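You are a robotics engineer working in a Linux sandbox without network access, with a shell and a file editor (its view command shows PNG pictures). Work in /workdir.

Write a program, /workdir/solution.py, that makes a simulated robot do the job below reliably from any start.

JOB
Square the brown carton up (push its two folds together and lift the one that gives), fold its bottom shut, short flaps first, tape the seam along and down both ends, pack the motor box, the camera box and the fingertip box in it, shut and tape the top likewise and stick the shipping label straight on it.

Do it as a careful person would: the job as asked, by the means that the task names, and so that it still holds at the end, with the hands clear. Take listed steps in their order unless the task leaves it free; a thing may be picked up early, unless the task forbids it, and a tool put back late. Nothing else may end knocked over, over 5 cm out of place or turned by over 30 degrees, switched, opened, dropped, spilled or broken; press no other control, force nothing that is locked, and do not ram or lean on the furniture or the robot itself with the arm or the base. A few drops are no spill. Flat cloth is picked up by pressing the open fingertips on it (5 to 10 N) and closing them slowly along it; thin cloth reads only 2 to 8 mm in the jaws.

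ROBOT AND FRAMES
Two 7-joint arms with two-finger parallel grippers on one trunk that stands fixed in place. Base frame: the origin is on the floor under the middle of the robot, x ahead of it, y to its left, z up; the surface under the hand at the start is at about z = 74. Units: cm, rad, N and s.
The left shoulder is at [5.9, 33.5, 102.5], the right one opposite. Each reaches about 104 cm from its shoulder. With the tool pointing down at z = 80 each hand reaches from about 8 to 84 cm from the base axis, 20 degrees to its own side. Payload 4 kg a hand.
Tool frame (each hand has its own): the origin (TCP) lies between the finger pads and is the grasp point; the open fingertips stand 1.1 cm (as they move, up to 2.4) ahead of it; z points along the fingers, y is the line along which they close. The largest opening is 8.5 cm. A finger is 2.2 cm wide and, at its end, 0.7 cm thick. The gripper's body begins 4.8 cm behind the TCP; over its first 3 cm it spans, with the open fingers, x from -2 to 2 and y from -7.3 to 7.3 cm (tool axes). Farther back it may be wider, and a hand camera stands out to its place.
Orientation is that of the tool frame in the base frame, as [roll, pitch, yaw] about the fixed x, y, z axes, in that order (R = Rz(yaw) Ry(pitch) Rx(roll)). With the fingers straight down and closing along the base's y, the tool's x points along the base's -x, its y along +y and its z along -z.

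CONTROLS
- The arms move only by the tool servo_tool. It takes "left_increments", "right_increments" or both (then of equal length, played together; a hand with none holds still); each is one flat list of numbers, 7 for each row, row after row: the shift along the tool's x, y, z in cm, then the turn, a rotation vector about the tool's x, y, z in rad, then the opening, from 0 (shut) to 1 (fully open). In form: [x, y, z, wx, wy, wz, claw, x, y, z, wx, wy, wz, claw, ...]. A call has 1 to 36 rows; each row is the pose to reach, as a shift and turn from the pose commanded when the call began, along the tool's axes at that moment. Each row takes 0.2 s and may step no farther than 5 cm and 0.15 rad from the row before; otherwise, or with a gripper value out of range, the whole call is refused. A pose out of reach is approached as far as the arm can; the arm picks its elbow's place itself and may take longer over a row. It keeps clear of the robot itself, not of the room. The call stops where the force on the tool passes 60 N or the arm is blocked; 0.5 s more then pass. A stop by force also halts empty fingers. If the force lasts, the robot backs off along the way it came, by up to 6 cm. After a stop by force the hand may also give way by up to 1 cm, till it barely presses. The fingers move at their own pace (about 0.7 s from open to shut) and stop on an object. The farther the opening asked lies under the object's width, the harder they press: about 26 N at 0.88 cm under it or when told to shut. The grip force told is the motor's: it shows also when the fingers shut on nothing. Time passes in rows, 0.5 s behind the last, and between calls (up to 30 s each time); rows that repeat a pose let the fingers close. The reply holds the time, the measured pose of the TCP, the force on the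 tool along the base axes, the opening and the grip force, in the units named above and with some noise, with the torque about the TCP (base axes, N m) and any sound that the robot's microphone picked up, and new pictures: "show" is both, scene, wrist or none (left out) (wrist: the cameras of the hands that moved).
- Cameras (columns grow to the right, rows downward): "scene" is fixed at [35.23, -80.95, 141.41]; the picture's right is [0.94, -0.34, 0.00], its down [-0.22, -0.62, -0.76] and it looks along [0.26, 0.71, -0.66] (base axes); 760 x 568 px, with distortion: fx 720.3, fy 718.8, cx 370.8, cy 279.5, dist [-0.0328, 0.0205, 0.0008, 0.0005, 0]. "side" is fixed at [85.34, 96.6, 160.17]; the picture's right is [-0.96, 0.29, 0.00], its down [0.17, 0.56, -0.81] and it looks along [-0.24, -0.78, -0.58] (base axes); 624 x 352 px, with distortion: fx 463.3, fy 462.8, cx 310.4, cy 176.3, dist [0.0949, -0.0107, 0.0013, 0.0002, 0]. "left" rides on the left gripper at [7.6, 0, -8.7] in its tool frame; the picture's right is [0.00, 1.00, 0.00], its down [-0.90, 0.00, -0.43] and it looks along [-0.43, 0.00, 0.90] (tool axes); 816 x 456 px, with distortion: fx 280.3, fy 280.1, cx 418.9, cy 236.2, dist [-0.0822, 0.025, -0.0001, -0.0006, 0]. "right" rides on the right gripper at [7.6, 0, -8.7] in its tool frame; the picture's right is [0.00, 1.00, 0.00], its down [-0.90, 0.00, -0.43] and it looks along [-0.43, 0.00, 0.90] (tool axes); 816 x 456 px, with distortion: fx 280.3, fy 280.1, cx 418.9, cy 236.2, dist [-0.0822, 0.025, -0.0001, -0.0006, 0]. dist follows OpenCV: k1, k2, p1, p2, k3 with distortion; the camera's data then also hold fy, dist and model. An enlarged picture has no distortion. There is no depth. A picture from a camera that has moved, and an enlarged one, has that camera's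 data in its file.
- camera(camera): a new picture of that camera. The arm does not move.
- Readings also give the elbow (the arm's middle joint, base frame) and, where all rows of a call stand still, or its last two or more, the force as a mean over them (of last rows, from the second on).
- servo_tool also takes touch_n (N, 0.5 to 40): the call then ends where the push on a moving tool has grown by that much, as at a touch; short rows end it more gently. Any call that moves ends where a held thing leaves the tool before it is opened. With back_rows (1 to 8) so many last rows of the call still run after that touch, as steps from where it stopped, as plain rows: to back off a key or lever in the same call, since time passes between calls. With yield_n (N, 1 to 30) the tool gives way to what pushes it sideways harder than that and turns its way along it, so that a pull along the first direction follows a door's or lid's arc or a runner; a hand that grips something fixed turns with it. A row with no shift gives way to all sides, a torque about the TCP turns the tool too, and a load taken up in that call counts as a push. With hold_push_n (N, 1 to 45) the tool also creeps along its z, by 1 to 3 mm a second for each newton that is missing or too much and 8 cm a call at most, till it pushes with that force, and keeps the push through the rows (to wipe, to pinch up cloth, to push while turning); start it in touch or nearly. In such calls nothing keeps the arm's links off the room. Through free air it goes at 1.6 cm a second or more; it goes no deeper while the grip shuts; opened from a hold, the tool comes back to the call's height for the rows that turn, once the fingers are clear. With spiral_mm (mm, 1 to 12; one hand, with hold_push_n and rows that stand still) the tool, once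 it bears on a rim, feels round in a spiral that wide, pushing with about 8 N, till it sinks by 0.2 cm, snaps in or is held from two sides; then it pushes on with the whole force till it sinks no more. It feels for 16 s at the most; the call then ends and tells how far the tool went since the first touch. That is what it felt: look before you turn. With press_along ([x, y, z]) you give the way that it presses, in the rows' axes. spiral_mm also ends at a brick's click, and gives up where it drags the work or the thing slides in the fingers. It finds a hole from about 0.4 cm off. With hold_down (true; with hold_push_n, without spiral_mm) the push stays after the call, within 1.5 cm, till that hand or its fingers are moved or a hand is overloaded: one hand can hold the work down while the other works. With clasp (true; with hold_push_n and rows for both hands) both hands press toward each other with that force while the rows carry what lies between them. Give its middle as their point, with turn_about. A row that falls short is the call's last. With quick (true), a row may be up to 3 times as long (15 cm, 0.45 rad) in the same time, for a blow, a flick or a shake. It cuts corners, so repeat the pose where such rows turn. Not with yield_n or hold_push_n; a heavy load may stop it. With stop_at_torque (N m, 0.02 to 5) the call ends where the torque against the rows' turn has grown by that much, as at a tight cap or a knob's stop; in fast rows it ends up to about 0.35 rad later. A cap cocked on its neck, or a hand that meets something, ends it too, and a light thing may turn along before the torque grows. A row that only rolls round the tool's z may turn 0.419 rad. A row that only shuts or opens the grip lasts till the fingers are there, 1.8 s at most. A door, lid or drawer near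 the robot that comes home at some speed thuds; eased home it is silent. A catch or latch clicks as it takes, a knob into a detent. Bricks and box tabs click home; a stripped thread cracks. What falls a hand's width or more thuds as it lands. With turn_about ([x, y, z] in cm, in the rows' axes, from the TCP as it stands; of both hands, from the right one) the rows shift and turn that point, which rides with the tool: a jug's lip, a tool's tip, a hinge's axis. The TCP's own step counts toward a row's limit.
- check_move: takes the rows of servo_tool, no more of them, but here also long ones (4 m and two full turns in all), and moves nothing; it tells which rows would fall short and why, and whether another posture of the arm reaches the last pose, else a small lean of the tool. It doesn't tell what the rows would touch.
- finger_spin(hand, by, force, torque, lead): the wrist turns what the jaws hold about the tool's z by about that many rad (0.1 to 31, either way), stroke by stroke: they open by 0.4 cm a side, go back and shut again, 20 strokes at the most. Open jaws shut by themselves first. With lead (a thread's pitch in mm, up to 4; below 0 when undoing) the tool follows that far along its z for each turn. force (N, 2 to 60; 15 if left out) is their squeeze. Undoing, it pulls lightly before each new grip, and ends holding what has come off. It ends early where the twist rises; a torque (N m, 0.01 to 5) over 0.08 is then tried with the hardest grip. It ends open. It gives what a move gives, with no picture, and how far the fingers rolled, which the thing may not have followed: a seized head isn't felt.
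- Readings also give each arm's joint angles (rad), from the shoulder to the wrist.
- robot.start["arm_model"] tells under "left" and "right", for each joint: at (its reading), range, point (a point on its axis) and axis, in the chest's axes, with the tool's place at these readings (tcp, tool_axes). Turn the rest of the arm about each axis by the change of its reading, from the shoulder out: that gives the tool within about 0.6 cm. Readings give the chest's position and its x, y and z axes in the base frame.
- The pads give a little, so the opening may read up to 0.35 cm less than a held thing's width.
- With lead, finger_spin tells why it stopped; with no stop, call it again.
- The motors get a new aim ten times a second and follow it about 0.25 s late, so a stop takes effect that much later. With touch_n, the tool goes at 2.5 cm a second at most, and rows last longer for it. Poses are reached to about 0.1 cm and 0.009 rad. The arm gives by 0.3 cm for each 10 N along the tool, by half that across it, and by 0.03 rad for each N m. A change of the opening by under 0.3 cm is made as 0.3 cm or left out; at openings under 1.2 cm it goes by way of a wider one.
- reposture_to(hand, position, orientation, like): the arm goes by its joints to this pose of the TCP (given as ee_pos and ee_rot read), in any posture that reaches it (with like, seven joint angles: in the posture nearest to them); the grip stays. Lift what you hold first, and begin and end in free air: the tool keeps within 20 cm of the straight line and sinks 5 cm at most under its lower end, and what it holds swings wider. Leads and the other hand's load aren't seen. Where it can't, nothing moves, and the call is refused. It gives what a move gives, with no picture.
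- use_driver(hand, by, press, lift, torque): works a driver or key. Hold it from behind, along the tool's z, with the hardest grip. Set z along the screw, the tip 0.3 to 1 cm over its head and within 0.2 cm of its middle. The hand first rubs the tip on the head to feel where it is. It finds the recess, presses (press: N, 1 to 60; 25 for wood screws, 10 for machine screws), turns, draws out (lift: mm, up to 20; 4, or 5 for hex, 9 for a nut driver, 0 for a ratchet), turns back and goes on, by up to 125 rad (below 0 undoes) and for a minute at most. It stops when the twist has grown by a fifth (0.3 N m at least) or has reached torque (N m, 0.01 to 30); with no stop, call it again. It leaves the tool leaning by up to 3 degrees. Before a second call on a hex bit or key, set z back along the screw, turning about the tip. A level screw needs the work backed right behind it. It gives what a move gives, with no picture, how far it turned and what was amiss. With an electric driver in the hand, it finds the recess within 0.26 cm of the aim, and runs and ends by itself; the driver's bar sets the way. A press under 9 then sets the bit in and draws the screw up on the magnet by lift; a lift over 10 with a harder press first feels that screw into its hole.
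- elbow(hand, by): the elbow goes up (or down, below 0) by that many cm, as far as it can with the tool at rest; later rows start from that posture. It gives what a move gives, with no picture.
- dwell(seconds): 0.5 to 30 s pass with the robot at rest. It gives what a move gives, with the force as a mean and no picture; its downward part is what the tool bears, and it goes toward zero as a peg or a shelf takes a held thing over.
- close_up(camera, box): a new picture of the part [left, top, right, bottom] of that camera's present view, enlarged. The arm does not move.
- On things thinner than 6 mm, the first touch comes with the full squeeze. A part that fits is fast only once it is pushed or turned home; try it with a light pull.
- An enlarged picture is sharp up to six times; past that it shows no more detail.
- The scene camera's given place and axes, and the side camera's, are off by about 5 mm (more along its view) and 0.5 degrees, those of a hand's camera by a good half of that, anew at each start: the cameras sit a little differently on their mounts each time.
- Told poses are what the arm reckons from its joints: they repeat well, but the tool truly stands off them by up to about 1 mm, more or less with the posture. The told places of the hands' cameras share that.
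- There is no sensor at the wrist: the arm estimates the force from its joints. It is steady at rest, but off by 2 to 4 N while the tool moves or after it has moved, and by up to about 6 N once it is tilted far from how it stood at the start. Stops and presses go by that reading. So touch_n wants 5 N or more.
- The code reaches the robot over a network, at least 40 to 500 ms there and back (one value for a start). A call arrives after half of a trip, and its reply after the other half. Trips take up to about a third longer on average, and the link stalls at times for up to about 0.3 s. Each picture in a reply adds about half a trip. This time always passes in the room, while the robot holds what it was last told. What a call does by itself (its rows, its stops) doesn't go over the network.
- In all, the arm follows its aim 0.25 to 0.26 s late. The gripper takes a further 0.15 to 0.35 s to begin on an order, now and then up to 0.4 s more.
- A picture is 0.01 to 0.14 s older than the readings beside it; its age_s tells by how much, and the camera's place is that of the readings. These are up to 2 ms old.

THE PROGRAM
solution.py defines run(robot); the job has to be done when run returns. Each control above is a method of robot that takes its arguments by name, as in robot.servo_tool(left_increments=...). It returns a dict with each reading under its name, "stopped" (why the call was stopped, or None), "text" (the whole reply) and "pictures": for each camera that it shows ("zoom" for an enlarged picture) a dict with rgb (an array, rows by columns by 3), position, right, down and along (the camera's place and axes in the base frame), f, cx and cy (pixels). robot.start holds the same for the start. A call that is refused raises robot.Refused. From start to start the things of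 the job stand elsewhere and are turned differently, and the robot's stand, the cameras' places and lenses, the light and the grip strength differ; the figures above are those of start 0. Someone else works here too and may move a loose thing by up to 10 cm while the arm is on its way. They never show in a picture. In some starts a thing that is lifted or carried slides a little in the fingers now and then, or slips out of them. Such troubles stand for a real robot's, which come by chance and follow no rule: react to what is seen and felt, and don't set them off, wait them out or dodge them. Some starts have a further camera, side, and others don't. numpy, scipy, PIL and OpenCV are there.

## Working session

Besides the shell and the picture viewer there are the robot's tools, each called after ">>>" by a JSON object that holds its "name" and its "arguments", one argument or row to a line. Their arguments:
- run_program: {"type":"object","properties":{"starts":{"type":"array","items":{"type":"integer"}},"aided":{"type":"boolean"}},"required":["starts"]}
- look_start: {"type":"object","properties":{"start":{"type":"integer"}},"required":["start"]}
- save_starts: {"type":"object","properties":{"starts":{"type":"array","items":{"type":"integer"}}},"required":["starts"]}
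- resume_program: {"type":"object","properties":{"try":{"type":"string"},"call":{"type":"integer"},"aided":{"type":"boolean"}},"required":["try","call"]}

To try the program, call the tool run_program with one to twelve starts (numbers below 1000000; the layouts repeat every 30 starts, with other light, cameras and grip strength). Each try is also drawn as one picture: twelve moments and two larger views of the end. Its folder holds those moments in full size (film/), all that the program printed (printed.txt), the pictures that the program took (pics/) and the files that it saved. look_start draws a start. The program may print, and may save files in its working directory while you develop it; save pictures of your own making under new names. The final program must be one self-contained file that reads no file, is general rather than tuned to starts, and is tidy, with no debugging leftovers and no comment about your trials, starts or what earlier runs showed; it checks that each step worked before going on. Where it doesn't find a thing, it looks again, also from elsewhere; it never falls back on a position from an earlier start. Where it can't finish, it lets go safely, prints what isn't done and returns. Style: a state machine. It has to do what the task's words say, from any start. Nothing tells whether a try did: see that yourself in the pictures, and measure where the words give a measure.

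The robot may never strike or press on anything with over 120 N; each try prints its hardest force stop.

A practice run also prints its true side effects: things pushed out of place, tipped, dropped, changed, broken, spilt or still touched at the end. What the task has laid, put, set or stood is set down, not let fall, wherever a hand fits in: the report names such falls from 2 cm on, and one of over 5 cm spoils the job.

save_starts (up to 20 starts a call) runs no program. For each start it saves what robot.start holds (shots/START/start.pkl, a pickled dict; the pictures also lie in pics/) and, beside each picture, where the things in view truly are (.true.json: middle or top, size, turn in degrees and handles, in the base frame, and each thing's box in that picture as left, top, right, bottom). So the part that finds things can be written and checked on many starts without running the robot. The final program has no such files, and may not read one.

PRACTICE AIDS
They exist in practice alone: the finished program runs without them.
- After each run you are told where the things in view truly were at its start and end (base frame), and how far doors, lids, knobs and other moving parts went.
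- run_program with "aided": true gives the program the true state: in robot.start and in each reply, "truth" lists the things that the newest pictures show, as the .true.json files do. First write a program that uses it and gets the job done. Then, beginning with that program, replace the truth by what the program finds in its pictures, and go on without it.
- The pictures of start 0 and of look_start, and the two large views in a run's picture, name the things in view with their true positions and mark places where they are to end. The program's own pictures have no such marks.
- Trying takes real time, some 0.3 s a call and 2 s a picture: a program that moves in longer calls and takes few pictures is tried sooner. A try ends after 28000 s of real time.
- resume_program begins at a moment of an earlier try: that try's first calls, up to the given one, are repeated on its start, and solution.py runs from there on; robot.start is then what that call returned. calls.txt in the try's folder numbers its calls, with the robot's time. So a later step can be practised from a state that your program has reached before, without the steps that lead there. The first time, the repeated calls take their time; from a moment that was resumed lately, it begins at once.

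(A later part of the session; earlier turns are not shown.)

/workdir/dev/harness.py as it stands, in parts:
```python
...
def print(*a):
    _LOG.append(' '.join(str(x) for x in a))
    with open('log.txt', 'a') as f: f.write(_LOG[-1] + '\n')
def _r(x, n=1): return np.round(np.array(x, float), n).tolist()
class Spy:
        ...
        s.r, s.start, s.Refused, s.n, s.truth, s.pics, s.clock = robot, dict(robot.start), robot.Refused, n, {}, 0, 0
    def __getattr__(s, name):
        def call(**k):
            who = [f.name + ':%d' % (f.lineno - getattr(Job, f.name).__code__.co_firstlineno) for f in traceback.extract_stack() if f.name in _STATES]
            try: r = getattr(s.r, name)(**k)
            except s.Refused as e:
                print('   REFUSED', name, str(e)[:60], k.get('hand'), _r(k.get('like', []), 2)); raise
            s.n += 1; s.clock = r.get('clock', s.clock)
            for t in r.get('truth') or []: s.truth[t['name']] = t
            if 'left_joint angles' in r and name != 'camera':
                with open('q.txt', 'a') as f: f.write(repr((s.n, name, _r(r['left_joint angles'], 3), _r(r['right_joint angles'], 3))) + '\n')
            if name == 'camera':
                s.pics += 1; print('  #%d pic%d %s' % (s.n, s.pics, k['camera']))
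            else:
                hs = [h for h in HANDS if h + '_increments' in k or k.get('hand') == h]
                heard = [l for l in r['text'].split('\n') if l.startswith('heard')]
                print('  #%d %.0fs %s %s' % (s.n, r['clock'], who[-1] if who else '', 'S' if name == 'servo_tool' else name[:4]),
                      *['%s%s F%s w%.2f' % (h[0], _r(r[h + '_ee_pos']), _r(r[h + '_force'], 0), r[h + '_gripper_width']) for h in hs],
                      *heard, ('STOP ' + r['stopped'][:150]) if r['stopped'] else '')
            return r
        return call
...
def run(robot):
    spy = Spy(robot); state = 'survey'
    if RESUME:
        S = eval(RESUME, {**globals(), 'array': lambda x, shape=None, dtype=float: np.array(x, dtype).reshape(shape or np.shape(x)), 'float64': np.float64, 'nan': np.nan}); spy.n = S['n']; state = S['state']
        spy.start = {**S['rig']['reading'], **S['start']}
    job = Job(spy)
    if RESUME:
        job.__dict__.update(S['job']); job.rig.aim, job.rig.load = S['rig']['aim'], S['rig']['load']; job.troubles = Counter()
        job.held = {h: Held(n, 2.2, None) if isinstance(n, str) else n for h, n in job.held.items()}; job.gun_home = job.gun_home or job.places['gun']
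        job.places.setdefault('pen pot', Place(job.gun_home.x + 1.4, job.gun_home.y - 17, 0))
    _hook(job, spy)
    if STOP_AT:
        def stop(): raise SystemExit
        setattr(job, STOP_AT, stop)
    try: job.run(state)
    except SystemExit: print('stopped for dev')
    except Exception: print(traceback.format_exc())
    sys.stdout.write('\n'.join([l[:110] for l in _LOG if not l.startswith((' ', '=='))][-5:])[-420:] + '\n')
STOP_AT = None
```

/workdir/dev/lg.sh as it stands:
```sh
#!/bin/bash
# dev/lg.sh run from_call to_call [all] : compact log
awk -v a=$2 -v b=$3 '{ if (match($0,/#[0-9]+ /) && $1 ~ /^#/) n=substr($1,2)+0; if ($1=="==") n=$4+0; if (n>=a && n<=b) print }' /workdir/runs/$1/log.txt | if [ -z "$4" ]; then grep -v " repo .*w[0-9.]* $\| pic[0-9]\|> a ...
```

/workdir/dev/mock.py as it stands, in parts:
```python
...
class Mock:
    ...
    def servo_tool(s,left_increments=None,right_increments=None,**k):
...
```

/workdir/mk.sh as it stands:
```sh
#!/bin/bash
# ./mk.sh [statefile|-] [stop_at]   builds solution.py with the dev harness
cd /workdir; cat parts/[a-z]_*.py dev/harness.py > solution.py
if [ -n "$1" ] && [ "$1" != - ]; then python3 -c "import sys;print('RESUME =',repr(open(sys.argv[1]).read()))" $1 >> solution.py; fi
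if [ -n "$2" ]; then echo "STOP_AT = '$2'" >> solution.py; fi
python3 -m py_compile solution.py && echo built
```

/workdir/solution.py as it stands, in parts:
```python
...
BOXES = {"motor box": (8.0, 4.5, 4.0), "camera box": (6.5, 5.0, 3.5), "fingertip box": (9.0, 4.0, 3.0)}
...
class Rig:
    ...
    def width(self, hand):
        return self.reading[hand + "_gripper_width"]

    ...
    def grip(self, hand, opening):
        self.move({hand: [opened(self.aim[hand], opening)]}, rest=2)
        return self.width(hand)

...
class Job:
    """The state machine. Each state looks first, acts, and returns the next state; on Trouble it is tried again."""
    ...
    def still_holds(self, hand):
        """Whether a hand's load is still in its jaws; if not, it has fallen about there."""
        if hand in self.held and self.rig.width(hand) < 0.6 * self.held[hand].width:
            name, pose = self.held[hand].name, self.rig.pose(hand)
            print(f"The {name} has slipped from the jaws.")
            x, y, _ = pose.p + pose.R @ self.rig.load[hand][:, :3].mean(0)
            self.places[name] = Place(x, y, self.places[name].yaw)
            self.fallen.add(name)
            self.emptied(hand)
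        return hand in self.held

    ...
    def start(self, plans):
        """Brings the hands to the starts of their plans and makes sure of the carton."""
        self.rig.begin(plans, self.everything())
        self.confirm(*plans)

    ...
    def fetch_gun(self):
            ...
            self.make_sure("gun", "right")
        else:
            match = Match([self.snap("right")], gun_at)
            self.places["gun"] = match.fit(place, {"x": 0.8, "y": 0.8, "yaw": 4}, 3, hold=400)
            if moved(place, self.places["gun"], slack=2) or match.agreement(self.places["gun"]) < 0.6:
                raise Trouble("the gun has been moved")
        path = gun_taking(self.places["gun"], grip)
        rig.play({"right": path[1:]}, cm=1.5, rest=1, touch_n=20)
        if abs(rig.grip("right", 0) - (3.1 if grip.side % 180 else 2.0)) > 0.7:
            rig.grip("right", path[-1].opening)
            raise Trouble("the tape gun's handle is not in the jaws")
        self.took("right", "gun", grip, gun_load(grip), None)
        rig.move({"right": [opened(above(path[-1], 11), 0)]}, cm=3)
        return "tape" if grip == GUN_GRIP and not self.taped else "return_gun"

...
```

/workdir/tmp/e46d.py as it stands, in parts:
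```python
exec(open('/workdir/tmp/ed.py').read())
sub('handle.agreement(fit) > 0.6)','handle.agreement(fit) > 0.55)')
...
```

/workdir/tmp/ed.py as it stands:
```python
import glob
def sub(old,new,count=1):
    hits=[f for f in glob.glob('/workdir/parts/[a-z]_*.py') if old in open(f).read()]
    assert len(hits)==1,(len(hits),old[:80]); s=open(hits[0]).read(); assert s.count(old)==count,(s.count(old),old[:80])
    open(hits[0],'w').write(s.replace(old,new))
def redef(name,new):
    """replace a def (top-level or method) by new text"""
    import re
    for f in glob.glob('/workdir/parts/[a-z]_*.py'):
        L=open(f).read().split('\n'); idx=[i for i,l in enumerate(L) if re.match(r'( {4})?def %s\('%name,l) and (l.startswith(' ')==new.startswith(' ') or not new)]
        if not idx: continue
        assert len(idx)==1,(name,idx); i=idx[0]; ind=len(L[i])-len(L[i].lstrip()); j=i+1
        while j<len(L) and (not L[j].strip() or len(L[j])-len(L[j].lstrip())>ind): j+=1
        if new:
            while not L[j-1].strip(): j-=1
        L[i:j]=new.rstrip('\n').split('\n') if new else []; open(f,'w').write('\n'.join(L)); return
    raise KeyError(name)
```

```bash
cd /workdir; W=170 dev/lg.sh 046_start23 134 240; cat tmp/m1.txt
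```

```text
== tape  call 134  t 0  cpu 1
The gun has slipped from the jaws.
  > measure_grip False Grip(-5.8 0.5 45 0 -1)
== return_gun  call 135  t 0  cpu 1
  > measure_grip False Grip(-5.8 0.5 45 0 -1)
== fetch_gun  call 136  t 0  cpu 1
  > see_fallen_gun gun True Place(61.6 -71.9 0.9 2.8 -2.1 87.5) true ([61.6,-72,78.6],3)
  > see_fallen_gun gun True Place(61.8 -72 2.4 1.7 -6.2 90) true ([61.6,-72,78.6],3)
  > gun_grip_at Grip(-6.8 0.8 25 90 -1)
  > plan right #4 cost 5.4
  #145 361s fetch_gun:14 S r[55.1,-72.2,88.9] F[0,-1,2] w5.95 
  #146 362s fetch_gun:15 S r[55,-72.2,81.8] F[-1,-1,2] w5.95 
  #148 366s fetch_gun:24 S r[55.2,-72.2,76.8] F[-0,-1,2] w5.95 
  #149 368s fetch_gun:25 S r[55.2,-72.2,76.9] F[-1,0,1] w3.40 
  #150 370s fetch_gun:29 S r[55.3,-72.3,88] F[-1,-1,-4] w3.40 
== return_gun  call 150  t 370  cpu 5
  > measure_grip True Grip(-7.6 0.6 46.2 90 -1)
  > plan right #1 cost 3.8
  #155 382s return_gun:6 S r[54.8,-69.1,90.2] F[0,-2,-2] w3.40 
  > measure_grip True Grip(-7.5 0.6 45.9 90 -1)
  #157 384s return_gun:10 S r[54.9,-69,84.2] F[0,-2,-1] w3.40 
  #158 387s return_gun:11 S r[55,-69,77.5] F[0,-4,5] w3.40 
  #159 389s return_gun:15 S r[55.2,-69.1,77.6] F[3,-4,8] w4.62 
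  #160 392s return_gun:20 S r[50.5,-68.4,92.5] F[0,-1,3] w4.69 
== fetch_gun  call 160  t 392  cpu 7
  > see_fallen_gun gun True Place(59.9 -63.1 37.6) true ([59.4,-63.4,76.9],37)
  > see_fallen_gun gun True Place(59.6 -63.3 36.4) true ([59.4,-63.4,76.9],37)
  > gun_grip_at Grip(-5.8 0.5 45 0 -1)
  > plan right #0 cost 1.2
   REFUSED reposture_to it found no way there; nothing moved right [-1.29,1.05,-0.41,1.95,1.03,-1.78,-0.26]
   REFUSED reposture_to it found no way there; nothing moved right [-1.29,1.05,-0.41,1.95,1.03,-1.78,-0.26]
  #174 434s fetch_gun:14 S r[55.9,-68.1,89.4] F[0,-1,1] w5.95 
  #175 435s fetch_gun:15 S r[55.9,-68.2,82.4] F[-1,0,3] w5.95 
  > see gun True Place(59.5 -63.3 36.6) true ([59.4,-63.4,76.9],37)
  #177 439s fetch_gun:24 S r[56,-68.1,77.4] F[-3,-0,2] w5.95 
  #178 441s fetch_gun:25 S r[56,-68.1,77.4] F[-3,-0,2] w2.21 
  #179 442s fetch_gun:29 S r[55.9,-68.2,88.4] F[0,-0,-4] w2.21 
== tape  call 179  t 442  cpu 12
  > measure_grip True Grip(-5.8 0.6 45 0 -1)
  > plan left #5 cost 2.1
  > plan right #0 cost 1.5
  #183 463s tape:8 S l[48.3,-18.3,106.8] F[1,-0,0] w8.47 r[53.7,-44.8,110.7] F[-0,-1,-2] w2.21 
  #185 464s tape:10 S l[48.3,-18.3,106.8] F[1,-0,0] w8.47 
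  #186 466s tape:10 S l[48.3,-18.3,96.8] F[1,0,5] w8.53 
  #187 468s tape:10 S l[48.4,-18.4,94.8] F[0,0,13] w8.67 
  > measure_grip True Grip(-5.9 0.7 45 0 -1)
  #189 470s tape:23 S r[52.8,-41.6,106.2] F[-0,-2,-3] w2.21 
  #190 471s tape:25 S r[52.3,-39.5,106.2] F[1,-5,-3] w2.21 
  #191 472s tape:26 S r[52.3,-39.2,106.2] F[3,-7,-2] w2.21 
  #192 474s tape:27 S r[52.1,-38.5,109.2] F[1,-7,-5] w2.21 heard: rip 
  #193 477s tape:29 S r[51.1,-33.7,114.6] F[2,-1,4] w2.21 heard: rip 
  #194 478s tape:30 S r[51.1,-33.7,114.6] F[1,-1,7] w2.21 
  #195 482s tape:31 S r[48.6,-22.8,113.5] F[-1,-3,6] w2.21 heard: rip,rip 
  #196 483s tape:32 S l[48.3,-18.3,98.6] F[1,-0,-1] w8.47 STOP row 3 (left hand): the held thing left the tool; the commanded pose is now the measured one
  #197 484s tape:32 S l[48.3,-18.3,100.8] F[1,-1,-0] w8.47 
  #198 486s tape:32 S l[48.3,-18.3,100.7] F[1,-1,0] w0.00 
  > plan left #2 cost 1.1
  #202 498s tape:32 S l[56.4,-17.8,100.8] F[-1,-0,-0] w0.00 
  #203 499s tape:32 S l[56.4,-17.8,97.1] F[-1,-1,1] w0.00 
  #204 501s tape:32 S l[56.4,-17.8,95.8] F[-1,4,12] w0.00 
  #205 502s tape:33 S r[48.6,-22.6,113.5] F[-1,-1,5] w2.21 
  #206 505s tape:34 S r[46.5,-13.4,111.9] F[-1,-3,6] w2.21 heard: rip,rip 
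  #207 508s tape:36 S r[44.4,-4.3,109.8] F[-1,-4,5] w2.21 heard: rip,rip 
  #208 509s tape:37 S l[56.4,-17.8,101.8] F[1,1,0] w0.00 
  #209 510s tape:37 S l[56.4,-17.8,101.8] F[1,1,0] w0.00 
  > plan left #46 cost 4.9
  #213 519s tape:37 S l[53.7,-29.5,106.7] F[-0,-1,1] w8.53 
  #214 521s tape:37 S l[53.7,-29.5,96.3] F[1,-0,0] w8.53 
  #215 523s tape:37 S l[53.6,-29.6,94.9] F[0,2,15] w8.57 
  #216 525s tape:38 S r[43.9,-1.7,109.7] F[-1,-2,-2] w2.21 
  #217 527s tape:40 S r[43.9,-1.7,108.4] F[-1,2,-1] w2.21 
  #218 528s tape:43 S r[44,-2.4,107.9] F[-3,5,-0] w2.21 heard: rip 
  #219 530s tape:45 S r[43.9,-2.4,105.8] F[-3,4,-0] w2.21 heard: rip 
  #220 532s tape:47 S r[44.6,-5.1,105.6] F[-2,6,-2] w2.21 heard: rip,snap 
  #221 534s tape:49 S r[44,-2.2,105.2] F[-1,-3,-2] w2.21 
  #222 536s tape:50 S l[53.7,-29.6,106.7] F[1,0,0] w8.53 
  #225 544s tape:52 S r[44.4,-4.1,117.3] F[-1,-2,-4] w2.21 
== return_gun  call 225  t 544  cpu 16
  > measure_grip True Grip(-6 0.7 45 0 -1)
  > plan right #0 cost 4.5
  #230 556s return_gun:6 S r[55.4,-67.4,88.6] F[-2,-1,-2] w2.21 
  > measure_grip True Grip(-5.9 0.9 45 0 -1)
  #232 557s return_gun:10 S r[55.5,-67.3,82.7] F[-0,-1,-3] w2.21 
  #233 560s return_gun:11 S r[55.4,-67.4,77.4] F[-0,-2,-0] w2.21 STOP row 13 (right hand): the force on the tool changed by as much as was asked; the commanded pose now l
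  #234 562s return_gun:15 S r[55.4,-67.4,77.4] F[-1,-1,1] w5.95 
  #235 564s return_gun:20 S r[55.7,-67.2,93.4] F[-0,-1,1] w5.95 
stopped for dev
== 0 OK @90(48,-18,18)[12] @0(46,-20,7)[6] @-90(48,-18,18)[21] tr gun:z102,x21,y-0,L46 gun:z120,x9,y-0,L95 mot:z101,x10,y41,L27 cam:z100,x8,y38,L48 fin:z101,x11,y34,L42 gun:z93,x21,y-0,L19 gun:z102,x9,y-0,L66 lab:z95,x19,y35,L36 sim 901 s, 325 calls, cpu 77
== 2 OK @90(48,-18,18)[12] @0(46,-20,7)[6] @-90(48,-18,18)[21] tr gun:z102,x21,y-0,L46 gun:z116,x8,y-0,L87 mot:z100,x15,y41,L42 cam:z101,x6,y38,L41 fin:z101,x12,y33,L48 gun:z93,x19,y-0,L22 gun:z103,x9,y-0,L74 lab:z95,x19,y35,L34 sim 920 s, 336 calls, cpu 83
== 1 OK @90(44,-24,13)[99, 13] @0(38,-28,0)[11, 99, 6] @-90(44,-18,18)[24, 99, 24, 99, 31, 99, 99, 99] pack.r0:6.4 tr gun:z102,x24,y-0,L34 gun:z111,x21,y-0,L67 mot:z102,x11,y51,L30 cam:z101,x12,y48,L37 fin:z102,x20,y43,L36 gun:z93,x24,y-0,L39 gun:z103,x18,y-0,L72 lab:z95,x27,y45,L27 sim 875 s, 339 calls, cpu 86
== 3 OK @90(48,-22,13)[19, 18, 14] @0(46,-26,7)[5] @-90(48,-22,18)[27, 28, 21] tr gun:z102,x19,y-0,L28 gun:z111,x10,y-0,L70 mot:z102,x5,y47,L29 cam:z101,x9,y44,L40 fin:z101,x13,y39,L43 gun:z93,x17,y-0,L27 gun:z103,x9,y-0,L67 lab:z95,x18,y41,L33 sim 883 s, 342 calls, cpu 94
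```

View /workdir/runs/046_start23/film.png

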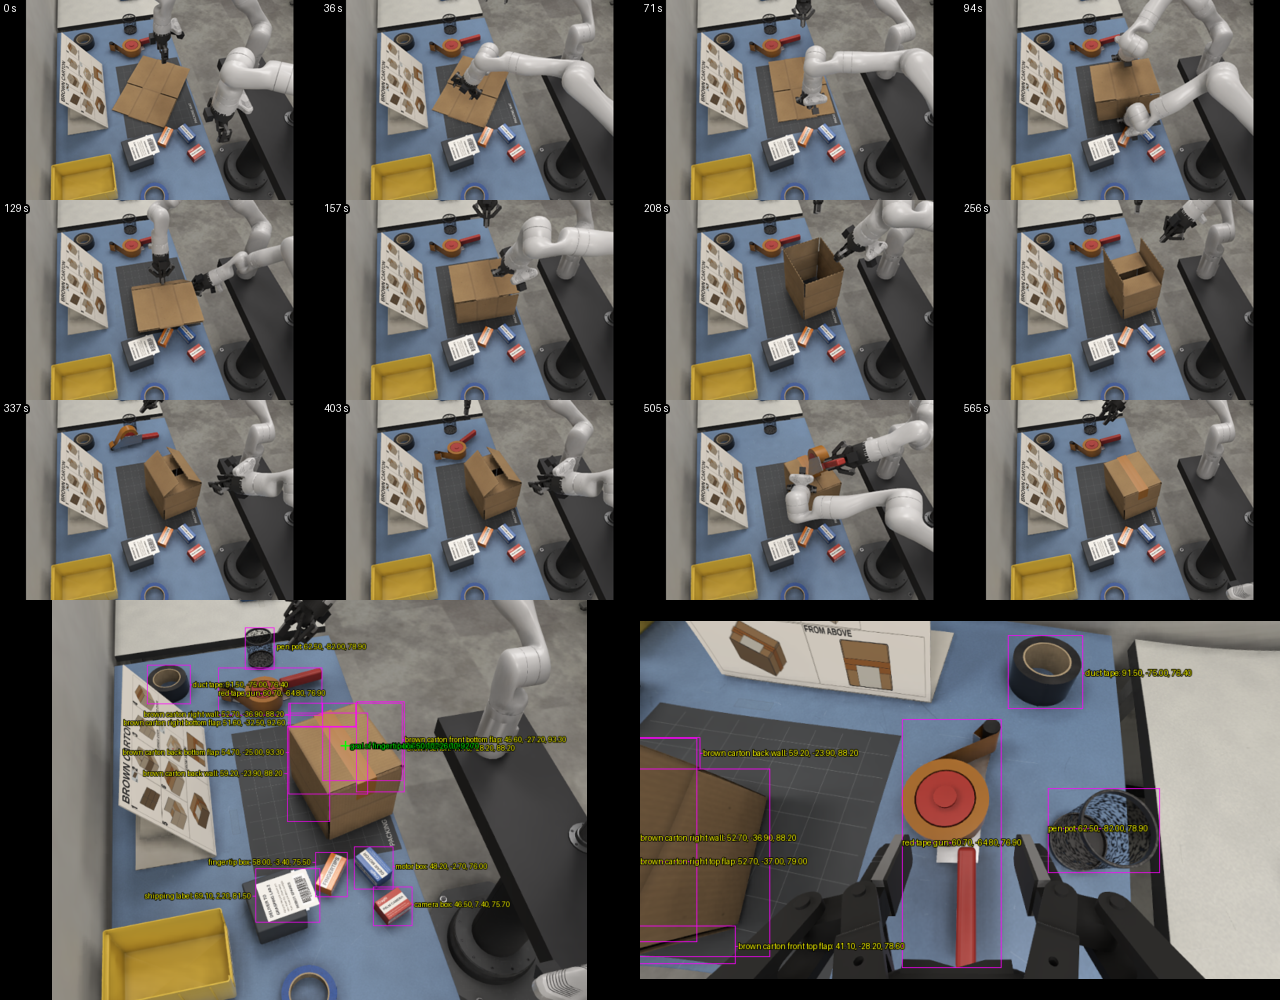

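```bash
cd /workdir; cat > tmp/e46e.py <<'EOF'
exec(open('/workdir/tmp/ed.py').read())
sub('''(3.1 if grip.side % 180 else 2.0)) > 0.7''','''(3.3 if grip.side % 180 else 2.0)) > 0.7''')
sub('''self.rig.width(hand) < 0.6 * self.held[hand].width:''','''self.rig.width(hand) < 0.6 * self.held[hand].width - 0.01:''')
s=open('dev/harness.py').read()
s=s.replace("""            s.n += 1; s.clock""","""            r = s.inject(name, k, r, who)
            s.n += 1; s.clock""")
s=s.replace("""    def __getattr__(s, name):""","""        s.job, s.left, s.rng = None, dict(INJECT), np.random.default_rng(int(abs(sum(robot.start['left_ee_pos']) * 1000)) + SALT)
    def inject(s, name, k, r, who):
        for h, held in (s.job.held.items() if s.job and name in ('servo_tool', 'reposture_to') else ()):
            kind = 'box' if held.name in BOXES else held.name
            if r['stopped'] or not (h + '_increments' in k or k.get('hand') == h) or 'touch_n' in k or s.left.get(kind, 0) < 1 or r[h + '_gripper_width'] > held.width + .3: continue
            state, line = who[-1].split(':')
            if state == 'back_off' or state == 'tape' and int(line) > 23 or kind == 'gun' and (s.job.grip.side or s.job.grip.camera > 0): continue
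            if s.rng.random() < {'gun': .085, 'box': .11}[kind]:
                s.left[kind] -= 1
                s.r.servo_tool(**{h + '_increments': [0, 0, 0, 0, 0, 0, .9] * 4}); r = dict(s.r.servo_tool(**{h + '_increments': [0, 0, 0, 0, 0, 0, 0] * 3})); s.n += 2
                r['stopped'] = 'INJECTED: the held thing left the tool'; print('inject', held.name, who[-1], _r(r[h + '_ee_pos'], 0))
        return r
    def __getattr__(s, name):""")
s=s.replace("    job = Job(spy)\n","    job = spy.job = Job(spy)\n")
s=s.replace("STOP_AT = None","STOP_AT = None\nINJECT, SALT = {}, 0")
open('dev/harness.py','w').write(s)
EOF
python3 tmp/e46e.py; ./mk.sh; echo "INJECT = {'gun': 2, 'box': 2}" >> solution.py; cp -r parts parts_047
```

```text
built
```

>>> {"name": "run_program", "arguments": {
  "starts": [6,8,10,12,14,15,16,19,20,22,25,26],
  "aided": true
}}

```text
start 6: the program ran to its end; ended at 887 s after 352 calls; force stops 0; side effects: pk camera was dropped, not set down; camera box was let fall 20 cm into its place; picture: runs/047_start6/film.png
truly, at the start (base frame, cm): brown carton middle [52.1, -26.3, 74.2], turned -96.0 degrees; motor box middle [39.3, -1.8, 76.0], turned -77.0 degrees; brown carton inside top [47.6, -25.9, 83.4], turned -96.0 degrees; camera box middle [49.5, 2.5, 75.7], turned 138.0 degrees; fingertip box middle [52.8, -8.2, 75.5], turned -162.0 degrees; shipping label middle [65.5, -2.0, 81.5], turned -56.0 degrees; brown carton back bottom flap middle [40.6, -43.4, 75.2], turned to 0.0 degrees (shut 90.0, open 0.0); brown carton back wall middle [50.3, -44.4, 75.2], turned to 178.0 degrees (shut 90.0, open 0.0); brown carton right bottom flap middle [40.8, -45.4, 74.5], turned to -0.0 degrees (shut 90.0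, open 0.0); brown carton right wall middle [50.1, -46.3, 74.5], turned to 2.0 degrees (shut 90.0, open 0.0); label feeder middle [67.7, -0.6, 77.7], turned -56.0 degrees; brown carton back top flap middle [59.9, -45.4, 75.2], turned to 0.0 degrees (shut 90.0, open 0.0); brown carton right top flap middle [59.3, -47.2, 74.5], turned to -0.0 degrees (shut 90.0, open 0.0); brown carton front bottom flap middle [42.4, -25.3, 74.2], turned to 0.0 degrees (shut 90.0, open 0.0); brown carton left bottom flap middle [43.0, -23.5, 74.9], turned to 0.0 degrees (shut 90.0, open 0.0); masking tape middle [63.5, 17.0, 75.2], turned -90.0 degrees
truly, at the end (base frame, cm): brown carton middle [57.1, -28.8, 79.2], turned -83.0 degrees; motor box middle [51.7, -26.0, 76.7], turned -174.0 degrees; brown carton inside top [47.9, -29.8, 74.8], turned -83.0 degrees; camera box middle [43.2, -5.1, 77.2], turned -33.0 degrees; fingertip box middle [52.7, -8.2, 75.5], turned -162.0 degrees; shipping label middle [65.5, -2.0, 81.5], turned -56.0 degrees; brown carton right top flap middle [49.2, -41.2, 88.5], turned to -0.0 degrees (shut 90.0, open 0.0); brown carton back top flap middle [38.8, -31.4, 88.9], turned to 1.1 degrees (shut 90.0, open 0.0); brown carton front top flap middle [57.0, -28.8, 88.9], turned to 1.0 degrees (shut 90.0, open 0.0); brown carton right wall middle [49.2, -41.2, 79.2], turned to 88.3 degrees (shut 90.0, open 0.0); brown carton back wall middle [38.7, -31.4, 79.2], turned to 91.7 degrees (shut 90.0, open 0.0); brown carton left top flap middle [46.6, -19.0, 88.5], turned to -0.0 degrees (shut 90.0, open 0.0); brown carton right bottom flap middle [48.5, -36.6, 74.6], turned to 90.3 degrees (shut 90.0, open 0.0); brown carton back bottom flap middle [43.3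, -30.9, 74.2], turned to 90.0 degrees (shut 90.0, open 0.0); brown carton left wall middle [46.6, -19.0, 79.2], turned to 88.3 degrees (shut 90.0, open 0.0); brown carton front bottom flap middle [52.5, -29.3, 74.2], turned to 90.2 degrees (shut 90.0, open 0.0)
truly, parts that move: brown carton back bottom flap turns from 90 (shut) to 0 (open) degrees: 0 at the start, 0 to 90.4 on the way, 90 at the end; brown carton back wall turns from 90 (shut) to 0 (open) degrees: 178 at the start, 45 to 178 on the way, 91.7 at the end; brown carton right bottom flap turns from 90 (shut) to 0 (open) degrees: -0 at the start, -0 to 161.7 on the way, 90.3 at the end; brown carton right wall turns from 90 (shut) to 0 (open) degrees: 2 at the start, 2 to 135 on the way, 88.3 at the end; brown carton back top flap turns from 90 (shut) to 0 (open) degrees: 0 at the start, 0 to 1.3 on the way, 1.1 at the end; brown carton right top flap turns from 90 (shut) to 0 (open) degrees: -0 at the start, -0 to -0 on the way, -0 at the end; brown carton front bottom flap turns from 90 (shut) to 0 (open) degrees: 0 at the start, 0 to 90.4 on the way, 90.2 at the end; brown carton left bottom flap turns from 90 (shut) to 0 (open) degrees: 0 at the start, 0 to 158.7 on the way, 89.9 at the end
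pack: no hand can get at the camera box
pack: no hand can get at the camera box
pack: the camera box has been moved
pack: no hand can get at the camera box
Not done: pack the camera box, pack the fingertip box, shut the top, tape the top, stick the label on.

start 8: the program ran to its end; ended at 313 s after 122 calls; force stops 0; side effects: none; picture: runs/047_start8/film.png
truly, at the start (base frame, cm): brown carton middle [60.7, -20.6, 74.2], turned -94.0 degrees; motor box middle [42.6, -2.2, 76.0], turned -47.0 degrees; brown carton inside top [56.2, -20.2, 83.4], turned -94.0 degrees; camera box middle [44.3, 13.9, 75.7], turned -29.0 degrees; fingertip box middle [52.8, -2.0, 75.5], turned -92.0 degrees; shipping label middle [64.1, -0.6, 81.5], turned -95.0 degrees; masking tape middle [63.5, 22.0, 75.2], turned -90.0 degrees; label feeder middle [66.7, -0.9, 77.7], turned -95.0 degrees; brown carton back bottom flap middle [49.6, -37.9, 75.2], turned to 0.0 degrees (shut 90.0, open 0.0); brown carton right bottom flap middle [49.9, -39.9, 74.5], turned to -0.0 degrees (shut 90.0, open 0.0); brown carton back wall middle [59.3, -38.7, 75.2], turned to 178.0 degrees (shut 90.0, open 0.0); brown carton right wall middle [59.1, -40.6, 74.5], turned to 2.0 degrees (shut 90.0, open 0.0); brown carton front bottom flap middle [51.0, -19.8, 74.2], turned to 0.0 degrees (shut 90.0, open 0.0); brown carton left bottom flap middle [51.6, -17.9, 74.9], turned to 0.0 degrees (shut 90.0, open 0.0); brown carton left wall middle [60.8, -18.7, 74.9], turned to 2.0 degrees (shut 90.0, open 0.0); brown carton back top flap middle [68.9, -39.5, 75.2], turned to 0.0 degrees (shut 90.0, open 0.0)
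truly, at the end (base frame, cm): brown carton middle [38.8, -28.1, 88.2], turned -73.0 degrees; motor box middle [42.6, -2.2, 76.0], turned -47.0 degrees; brown carton inside top [47.7, -25.4, 92.7], turned -73.0 degrees; camera box middle [44.3, 13.9, 75.7], turned -29.0 degrees; fingertip box middle [52.8, -2.0, 75.5], turned -92.0 degrees; shipping label middle [64.1, -0.6, 81.5], turned -95.0 degrees; brown carton front bottom flap middle [42.2, -27.1, 96.3], turned to 49.8 degrees (shut 90.0, open 0.0); brown carton right bottom flap middle [49.8, -32.0, 92.5], turned to 95.6 degrees (shut 90.0, open 0.0); brown carton right wall middle [51.0, -36.4, 88.2], turned to 88.1 degrees (shut 90.0, open 0.0); brown carton back bottom flap middle [53.3, -24.4, 96.3], turned to 50.0 degrees (shut 90.0, open 0.0); brown carton left bottom flap middle [45.7, -19.5, 92.9], turned to 90.3 degrees (shut 90.0, open 0.0); brown carton right top flap middle [51.0, -36.4, 79.0], turned to 0.0 degrees (shut 90.0, open 0.0); brown carton front top flap middle [38.9, -28.1, 78.6], turned to 1.7 degrees (shut 90.0, open 0.0); brown carton back wall middle [56.7, -23.3, 88.2], turned to 91.9 degrees (shut 90.0, open 0.0); brown carton left wall middle [44.6, -15.0, 88.2], turned to 88.1 degrees (shut 90.0, open 0.0)
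truly, parts that move: brown carton back bottom flap turns from 90 (shut) to 0 (open) degrees: 0 at the start, -0.1 to 90.4 on the way, 50 at the end; brown carton right bottom flap turns from 90 (shut) to 0 (open) degrees: -0 at the start, -0 to 163.7 on the way, 95.6 at the end; brown carton back wall turns from 90 (shut) to 0 (open) degrees: 178 at the start, 45 to 178 on the way, 91.9 at the end; brown carton right wall turns from 90 (shut) to 0 (open) degrees: 2 at the start, 2 to 135 on the way, 88.1 at the end; brown carton front bottom flap turns from 90 (shut) to 0 (open) degrees: 0 at the start, -0.1 to 90.3 on the way, 49.8 at the end; brown carton left bottom flap turns from 90 (shut) to 0 (open) degrees: 0 at the start, 0 to 155 on the way, 90.3 at the end; brown carton left wall turns from 90 (shut) to 0 (open) degrees: 2 at the start, 2 to 135 on the way, 88.1 at the end; brown carton back top flap turns from 90 (shut) to 0 (open) degrees: 0 at the start, -0.6 to 0.7 on the way, -0.6 at the end
fetch_gun: the right hand has no way to take the gun
fetch_gun: the right hand has no way to take the gun
fetch_gun: the right hand has no way to take the gun
fetch_gun: the right hand has no way to take the gun
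Not done: tape the bottom, pack the motor box, pack the camera box, pack the fingertip box, shut the top, tape

start 10: the program ran to its end; ended at 489 s after 166 calls; force stops 0; side effects: none; picture: runs/047_start10/film.png
truly, at the start (base frame, cm): brown carton middle [42.5, -10.9, 74.2], turned -90.0 degrees; motor box middle [34.6, 29.6, 76.0], turned 46.0 degrees; brown carton inside top [38.0, -10.9, 83.4], turned -90.0 degrees; camera box middle [28.1, 7.8, 75.7], turned -62.0 degrees; fingertip box middle [42.6, 16.1, 75.5], turned -121.0 degrees; shipping label middle [54.0, 13.0, 81.5], turned -90.0 degrees; brown carton back top flap middle [52.2, -29.1, 75.2], turned to 0.0 degrees (shut 90.0, open 0.0); brown carton back wall middle [42.5, -29.1, 75.2], turned to 178.0 degrees (shut 90.0, open 0.0); brown carton right top flap middle [51.8, -31.0, 74.5], turned to -0.0 degrees (shut 90.0, open 0.0); brown carton front top flap middle [52.2, -10.9, 74.2], turned to 0.0 degrees (shut 90.0, open 0.0); brown carton right wall middle [42.5, -31.0, 74.5], turned to 2.0 degrees (shut 90.0, open 0.0); brown carton left top flap middle [51.8, -9.0, 74.9], turned to 0.0 degrees (shut 90.0, open 0.0); label feeder middle [56.6, 13.0, 77.7], turned -90.0 degrees; brown carton left wall middle [42.5, -9.0, 74.9], turned to 2.0 degrees (shut 90.0, open 0.0); brown carton back bottom flap middle [32.8, -29.1, 75.2], turned to 0.0 degrees (shut 90.0, open 0.0); masking tape middle [53.5, 32.0, 75.2], turned -90.0 degrees
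truly, at the end (base frame, cm): brown carton middle [38.7, -19.5, 88.2], turned -73.0 degrees; motor box middle [34.6, 29.6, 76.0], turned 46.0 degrees; brown carton inside top [47.5, -16.8, 92.7], turned -73.0 degrees; camera box middle [28.1, 7.8, 75.7], turned -62.0 degrees; fingertip box middle [42.6, 16.1, 75.5], turned -121.0 degrees; shipping label middle [54.0, 13.0, 81.5], turned -90.0 degrees; brown carton front bottom flap middle [42.2, -18.4, 96.1], turned to 53.4 degrees (shut 90.0, open 0.0); brown carton right bottom flap middle [49.6, -23.3, 92.6], turned to 94.2 degrees (shut 90.0, open 0.0); brown carton right wall middle [50.9, -27.7, 88.2], turned to 88.5 degrees (shut 90.0, open 0.0); brown carton back bottom flap middle [53.0, -15.6, 96.1], turned to 53.4 degrees (shut 90.0, open 0.0); brown carton right top flap middle [50.8, -27.6, 79.0], turned to 1.2 degrees (shut 90.0, open 0.0); masking tape middle [53.5, 32.0, 75.2], turned -90.0 degrees; brown carton left bottom flap middle [45.6, -10.7, 92.5], turned to 95.0 degrees (shut 90.0, open 0.0); brown carton front top flap middle [38.8, -19.5, 78.6], turned to 1.1 degrees (shut 90.0, open 0.0); pen pot middle [47.5, -72.0, 78.9], turned -90.0 degrees; brown carton back wall middle [56.6, -14.6, 88.2], turned to 91.5 degrees (shut 90.0, open 0.0)
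truly, parts that move: brown carton back top flap turns from 90 (shut) to 0 (open) degrees: 0 at the start, 0 to 0.7 on the way, 0.7 at the end; brown carton back wall turns from 90 (shut) to 0 (open) degrees: 178 at the start, 45 to 178 on the way, 91.5 at the end; brown carton right top flap turns from 90 (shut) to 0 (open) degrees: -0 at the start, -0 to 1.2 on the way, 1.2 at the end; brown carton front top flap turns from 90 (shut) to 0 (open) degrees: 0 at the start, 0 to 1.2 on the way, 1.1 at the end; brown carton right wall turns from 90 (shut) to 0 (open) degrees: 2 at the start, 2 to 135 on the way, 88.5 at the end; brown carton left top flap turns from 90 (shut) to 0 (open) degrees: 0 at the start, 0 to 0 on the way, -0 at the end; brown carton left wall turns from 90 (shut) to 0 (open) degrees: 2 at the start, 2 to 135 on the way, 88.5 at the end; brown carton back bottom flap turns from 90 (shut) to 0 (open) degrees: 0 at the start, 0 to 90.5 on the way, 53.4 at the end
fetch_gun: the right hand has no way to take the gun
fetch_gun: the right hand has no way to take the gun
fetch_gun: the right hand has no way to take the gun
fetch_gun: the right hand has no way to take the gun
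Not done: tape the bottom, pack the motor box, pack the camera box, pack the fingertip box, shut the top, tape

start 12: the program ran to its end; ended at 1474 s after 581 calls; force stops 0; side effects: none; picture: runs/047_start12/film.png
truly, at the start (base frame, cm): brown carton middle [51.0, -23.7, 74.2], turned -83.0 degrees; motor box middle [40.4, -1.1, 76.0], turned 7.0 degrees; brown carton inside top [46.6, -24.3, 83.4], turned -83.0 degrees; camera box middle [47.6, 9.0, 75.7], turned 12.0 degrees; fingertip box middle [54.3, -0.4, 75.5], turned 90.0 degrees; shipping label middle [67.0, 5.7, 81.5], turned -83.0 degrees; masking tape middle [63.5, 22.0, 75.2], turned -90.0 degrees; label feeder middle [69.6, 6.0, 77.7], turned -83.0 degrees; brown carton left bottom flap middle [41.5, -23.0, 74.9], turned to 0.0 degrees (shut 90.0, open 0.0); brown carton front bottom flap middle [41.4, -24.9, 74.2], turned to 0.0 degrees (shut 90.0, open 0.0); brown carton left wall middle [50.7, -21.8, 74.9], turned to 2.0 degrees (shut 90.0, open 0.0); brown carton back bottom flap middle [43.7, -43.0, 75.2], turned to 0.0 degrees (shut 90.0, open 0.0); brown carton back wall middle [53.3, -41.7, 75.2], turned to 178.0 degrees (shut 90.0, open 0.0); brown carton right bottom flap middle [44.3, -44.8, 74.5], turned to -0.0 degrees (shut 90.0, open 0.0); brown carton right wall middle [53.5, -43.7, 74.5], turned to 2.0 degrees (shut 90.0, open 0.0); brown carton left top flap middle [60.0, -20.6, 74.9], turned to 0.0 degrees (shut 90.0, open 0.0)
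truly, at the end (base frame, cm): brown carton middle [57.6, -23.8, 79.2], turned -75.0 degrees; motor box middle [51.6, -22.0, 76.7], turned 15.0 degrees; brown carton inside top [48.6, -26.2, 74.8], turned -75.0 degrees; camera box middle [43.4, -24.2, 76.5], turned 15.0 degrees; fingertip box middle [52.5, -28.8, 76.2], turned 19.0 degrees; shipping label middle [52.1, -25.4, 84.5], turned -165.0 degrees; brown carton right top flap middle [50.3, -32.8, 83.9], turned to 89.9 degrees (shut 90.0, open 0.0); brown carton back top flap middle [44.2, -27.9, 84.3], turned to 90.1 degrees (shut 90.0, open 0.0); brown carton right wall middle [51.6, -37.2, 79.2], turned to 88.3 degrees (shut 90.0, open 0.0); brown carton front top flap middle [53.1, -25.0, 84.3], turned to 90.1 degrees (shut 90.0, open 0.0); brown carton back wall middle [39.8, -29.1, 79.2], turned to 91.7 degrees (shut 90.0, open 0.0); brown carton left top flap middle [47.1, -20.1, 83.9], turned to 89.9 degrees (shut 90.0, open 0.0); brown carton right bottom flap middle [50.3, -32.8, 74.5], turned to 89.7 degrees (shut 90.0, open 0.0); brown carton back bottom flap middle [44.2, -27.9, 74.2], turned to 90.0 degrees (shut 90.0, open 0.0); red tape gun middle [55.7, -64.6, 76.9], turned 9.0 degrees; brown carton front bottom flap middle [53.1, -25.0, 74.2], turned to 90.0 degrees (shut 90.0, open 0.0)
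truly, parts that move: brown carton left bottom flap turns from 90 (shut) to 0 (open) degrees: 0 at the start, 0 to 157.8 on the way, 89.7 at the end; brown carton front bottom flap turns from 90 (shut) to 0 (open) degrees: 0 at the start, -1.5 to 90.4 on the way, 90 at the end; brown carton left wall turns from 90 (shut) to 0 (open) degrees: 2 at the start, 2 to 135 on the way, 88.3 at the end; brown carton back bottom flap turns from 90 (shut) to 0 (open) degrees: 0 at the start, -1.5 to 90.5 on the way, 90 at the end; brown carton back wall turns from 90 (shut) to 0 (open) degrees: 178 at the start, 45 to 178 on the way, 91.7 at the end; brown carton right bottom flap turns from 90 (shut) to 0 (open) degrees: -0 at the start, -0 to 162.7 on the way, 89.7 at the end; brown carton right wall turns from 90 (shut) to 0 (open) degrees: 2 at the start, 2 to 135 on the way, 88.3 at the end; brown carton left top flap turns from 90 (shut) to 0 (open) degrees: 0 at the start, 0 to 112.6 on the way, 89.9 at the end
return_gun: INJECTED: the held thing left the tool
The gun has slipped from the jaws.
tape: the carton has been moved
stow: the carton has been moved
The carton is packed, taped and labelled.

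start 14: the program ran to its end; ended at 358 s after 126 calls; force stops 0; side effects: none; picture: runs/047_start14/film.png
truly, at the start (base frame, cm): brown carton middle [52.0, -25.6, 74.2], turned -82.0 degrees; motor box middle [44.7, -4.2, 76.0], turned 102.0 degrees; brown carton inside top [47.6, -26.2, 83.4], turned -82.0 degrees; camera box middle [32.6, 12.3, 75.7], turned 59.0 degrees; fingertip box middle [41.0, 12.9, 75.5], turned 88.0 degrees; shipping label middle [65.1, -3.9, 81.5], turned -91.0 degrees; brown carton back bottom flap middle [45.0, -45.0, 75.2], turned to 0.0 degrees (shut 90.0, open 0.0); brown carton back wall middle [54.6, -43.6, 75.2], turned to 178.0 degrees (shut 90.0, open 0.0); brown carton right bottom flap middle [45.6, -46.8, 74.5], turned to -0.0 degrees (shut 90.0, open 0.0); brown carton right wall middle [54.8, -45.5, 74.5], turned to 2.0 degrees (shut 90.0, open 0.0); brown carton back top flap middle [64.1, -42.2, 75.2], turned to 0.0 degrees (shut 90.0, open 0.0); brown carton right top flap middle [64.0, -44.2, 74.5], turned to -0.0 degrees (shut 90.0, open 0.0); red tape gun middle [50.9, -64.6, 76.9], turned 10.0 degrees; brown carton front bottom flap middle [42.4, -27.0, 74.2], turned to 0.0 degrees (shut 90.0, open 0.0); brown carton left bottom flap middle [42.5, -25.0, 74.9], turned to 0.0 degrees (shut 90.0, open 0.0); brown carton left wall middle [51.7, -23.7, 74.9], turned to 2.0 degrees (shut 90.0, open 0.0)
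truly, at the end (base frame, cm): brown carton middle [42.1, -22.1, 86.9], turned -72.0 degrees; motor box middle [44.7, -4.2, 76.0], turned 102.0 degrees; brown carton inside top [48.4, -20.2, 94.8], turned -72.0 degrees; camera box middle [32.6, 12.3, 75.7], turned 59.0 degrees; fingertip box middle [41.0, 12.9, 75.5], turned 88.0 degrees; shipping label middle [65.1, -3.9, 81.5], turned -91.0 degrees; brown carton right bottom flap middle [49.9, -31.9, 99.2], turned to 0.0 degrees (shut 90.0, open 0.0); brown carton front bottom flap middle [38.2, -23.4, 95.6], turned to 0.0 degrees (shut 90.0, open 0.0); brown carton right wall middle [53.6, -30.7, 90.7], turned to 87.2 degrees (shut 90.0, open 0.0); brown carton back bottom flap middle [54.5, -19.1, 103.4], turned to 0.0 degrees (shut 90.0, open 0.0); brown carton back wall middle [58.4, -17.9, 94.6], turned to 92.8 degrees (shut 90.0, open 0.0); brown carton right top flap middle [57.3, -29.4, 82.3], turned to 0.9 degrees (shut 90.0, open 0.0); brown carton left bottom flap middle [43.2, -10.5, 99.2], turned to 0.0 degrees (shut 90.0, open 0.0); red tape gun middle [50.9, -64.6, 76.9], turned 10.0 degrees; brown carton front top flap middle [46.1, -20.9, 78.1], turned to 2.3 degrees (shut 90.0, open 0.0); brown carton left wall middle [46.9, -9.4, 90.8], turned to 87.2 degrees (shut 90.0, open 0.0)
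truly, parts that move: brown carton back bottom flap turns from 90 (shut) to 0 (open) degrees: 0 at the start, 0 to 0 on the way, 0 at the end; brown carton back wall turns from 90 (shut) to 0 (open) degrees: 178 at the start, 45 to 178 on the way, 92.8 at the end; brown carton right bottom flap turns from 90 (shut) to 0 (open) degrees: -0 at the start, -0 to -0 on the way, 0 at the end; brown carton right wall turns from 90 (shut) to 0 (open) degrees: 2 at the start, 2 to 135 on the way, 87.2 at the end; brown carton back top flap turns from 90 (shut) to 0 (open) degrees: 0 at the start, -2.7 to 0 on the way, -1.3 at the end; brown carton right top flap turns from 90 (shut) to 0 (open) degrees: -0 at the start, -0 to 0.9 on the way, 0.9 at the end; brown carton front bottom flap turns from 90 (shut) to 0 (open) degrees: 0 at the start, 0 to 0.1 on the way, 0 at the end; brown carton left bottom flap turns from 90 (shut) to 0 (open) degrees: 0 at the start, 0 to 0 on the way, 0 at the end
fold_short: the carton has been moved
fold_short: the carton has been moved
fold_short: the carton has been moved
fold_short: the carton has been moved
Not done: fold the bottom shut, tape the bottom, pack the motor box, pack the camera box, pack the fingertip b

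start 15: the program ran to its end; ended at 1306 s after 548 calls; force stops 0; side effects: pk fingertip was dropped, not set down; fingertip box was let fall 22 cm into its place; picture: runs/047_start15/film.png
truly, at the start (base frame, cm): brown carton middle [42.5, -15.9, 74.2], turned -90.0 degrees; motor box middle [43.5, 4.9, 76.0], turned -115.0 degrees; brown carton inside top [38.0, -15.9, 83.4], turned -90.0 degrees; camera box middle [30.6, 16.2, 75.7], turned 2.0 degrees; fingertip box middle [41.1, 18.8, 75.5], turned 78.0 degrees; shipping label middle [54.0, 8.0, 81.5], turned -90.0 degrees; label feeder middle [56.6, 8.0, 77.7], turned -90.0 degrees; masking tape middle [53.5, 27.0, 75.2], turned -90.0 degrees; brown carton back top flap middle [52.2, -34.1, 75.2], turned to 0.0 degrees (shut 90.0, open 0.0); brown carton right top flap middle [51.8, -36.0, 74.5], turned to -0.0 degrees (shut 90.0, open 0.0); brown carton back wall middle [42.5, -34.1, 75.2], turned to 178.0 degrees (shut 90.0, open 0.0); brown carton right wall middle [42.5, -36.0, 74.5], turned to 2.0 degrees (shut 90.0, open 0.0); brown carton front top flap middle [52.2, -15.9, 74.2], turned to 0.0 degrees (shut 90.0, open 0.0); brown carton left top flap middle [51.8, -14.0, 74.9], turned to 0.0 degrees (shut 90.0, open 0.0); brown carton left wall middle [42.5, -14.0, 74.9], turned to 2.0 degrees (shut 90.0, open 0.0); brown carton back bottom flap middle [32.8, -34.1, 75.2], turned to 0.0 degrees (shut 90.0, open 0.0)
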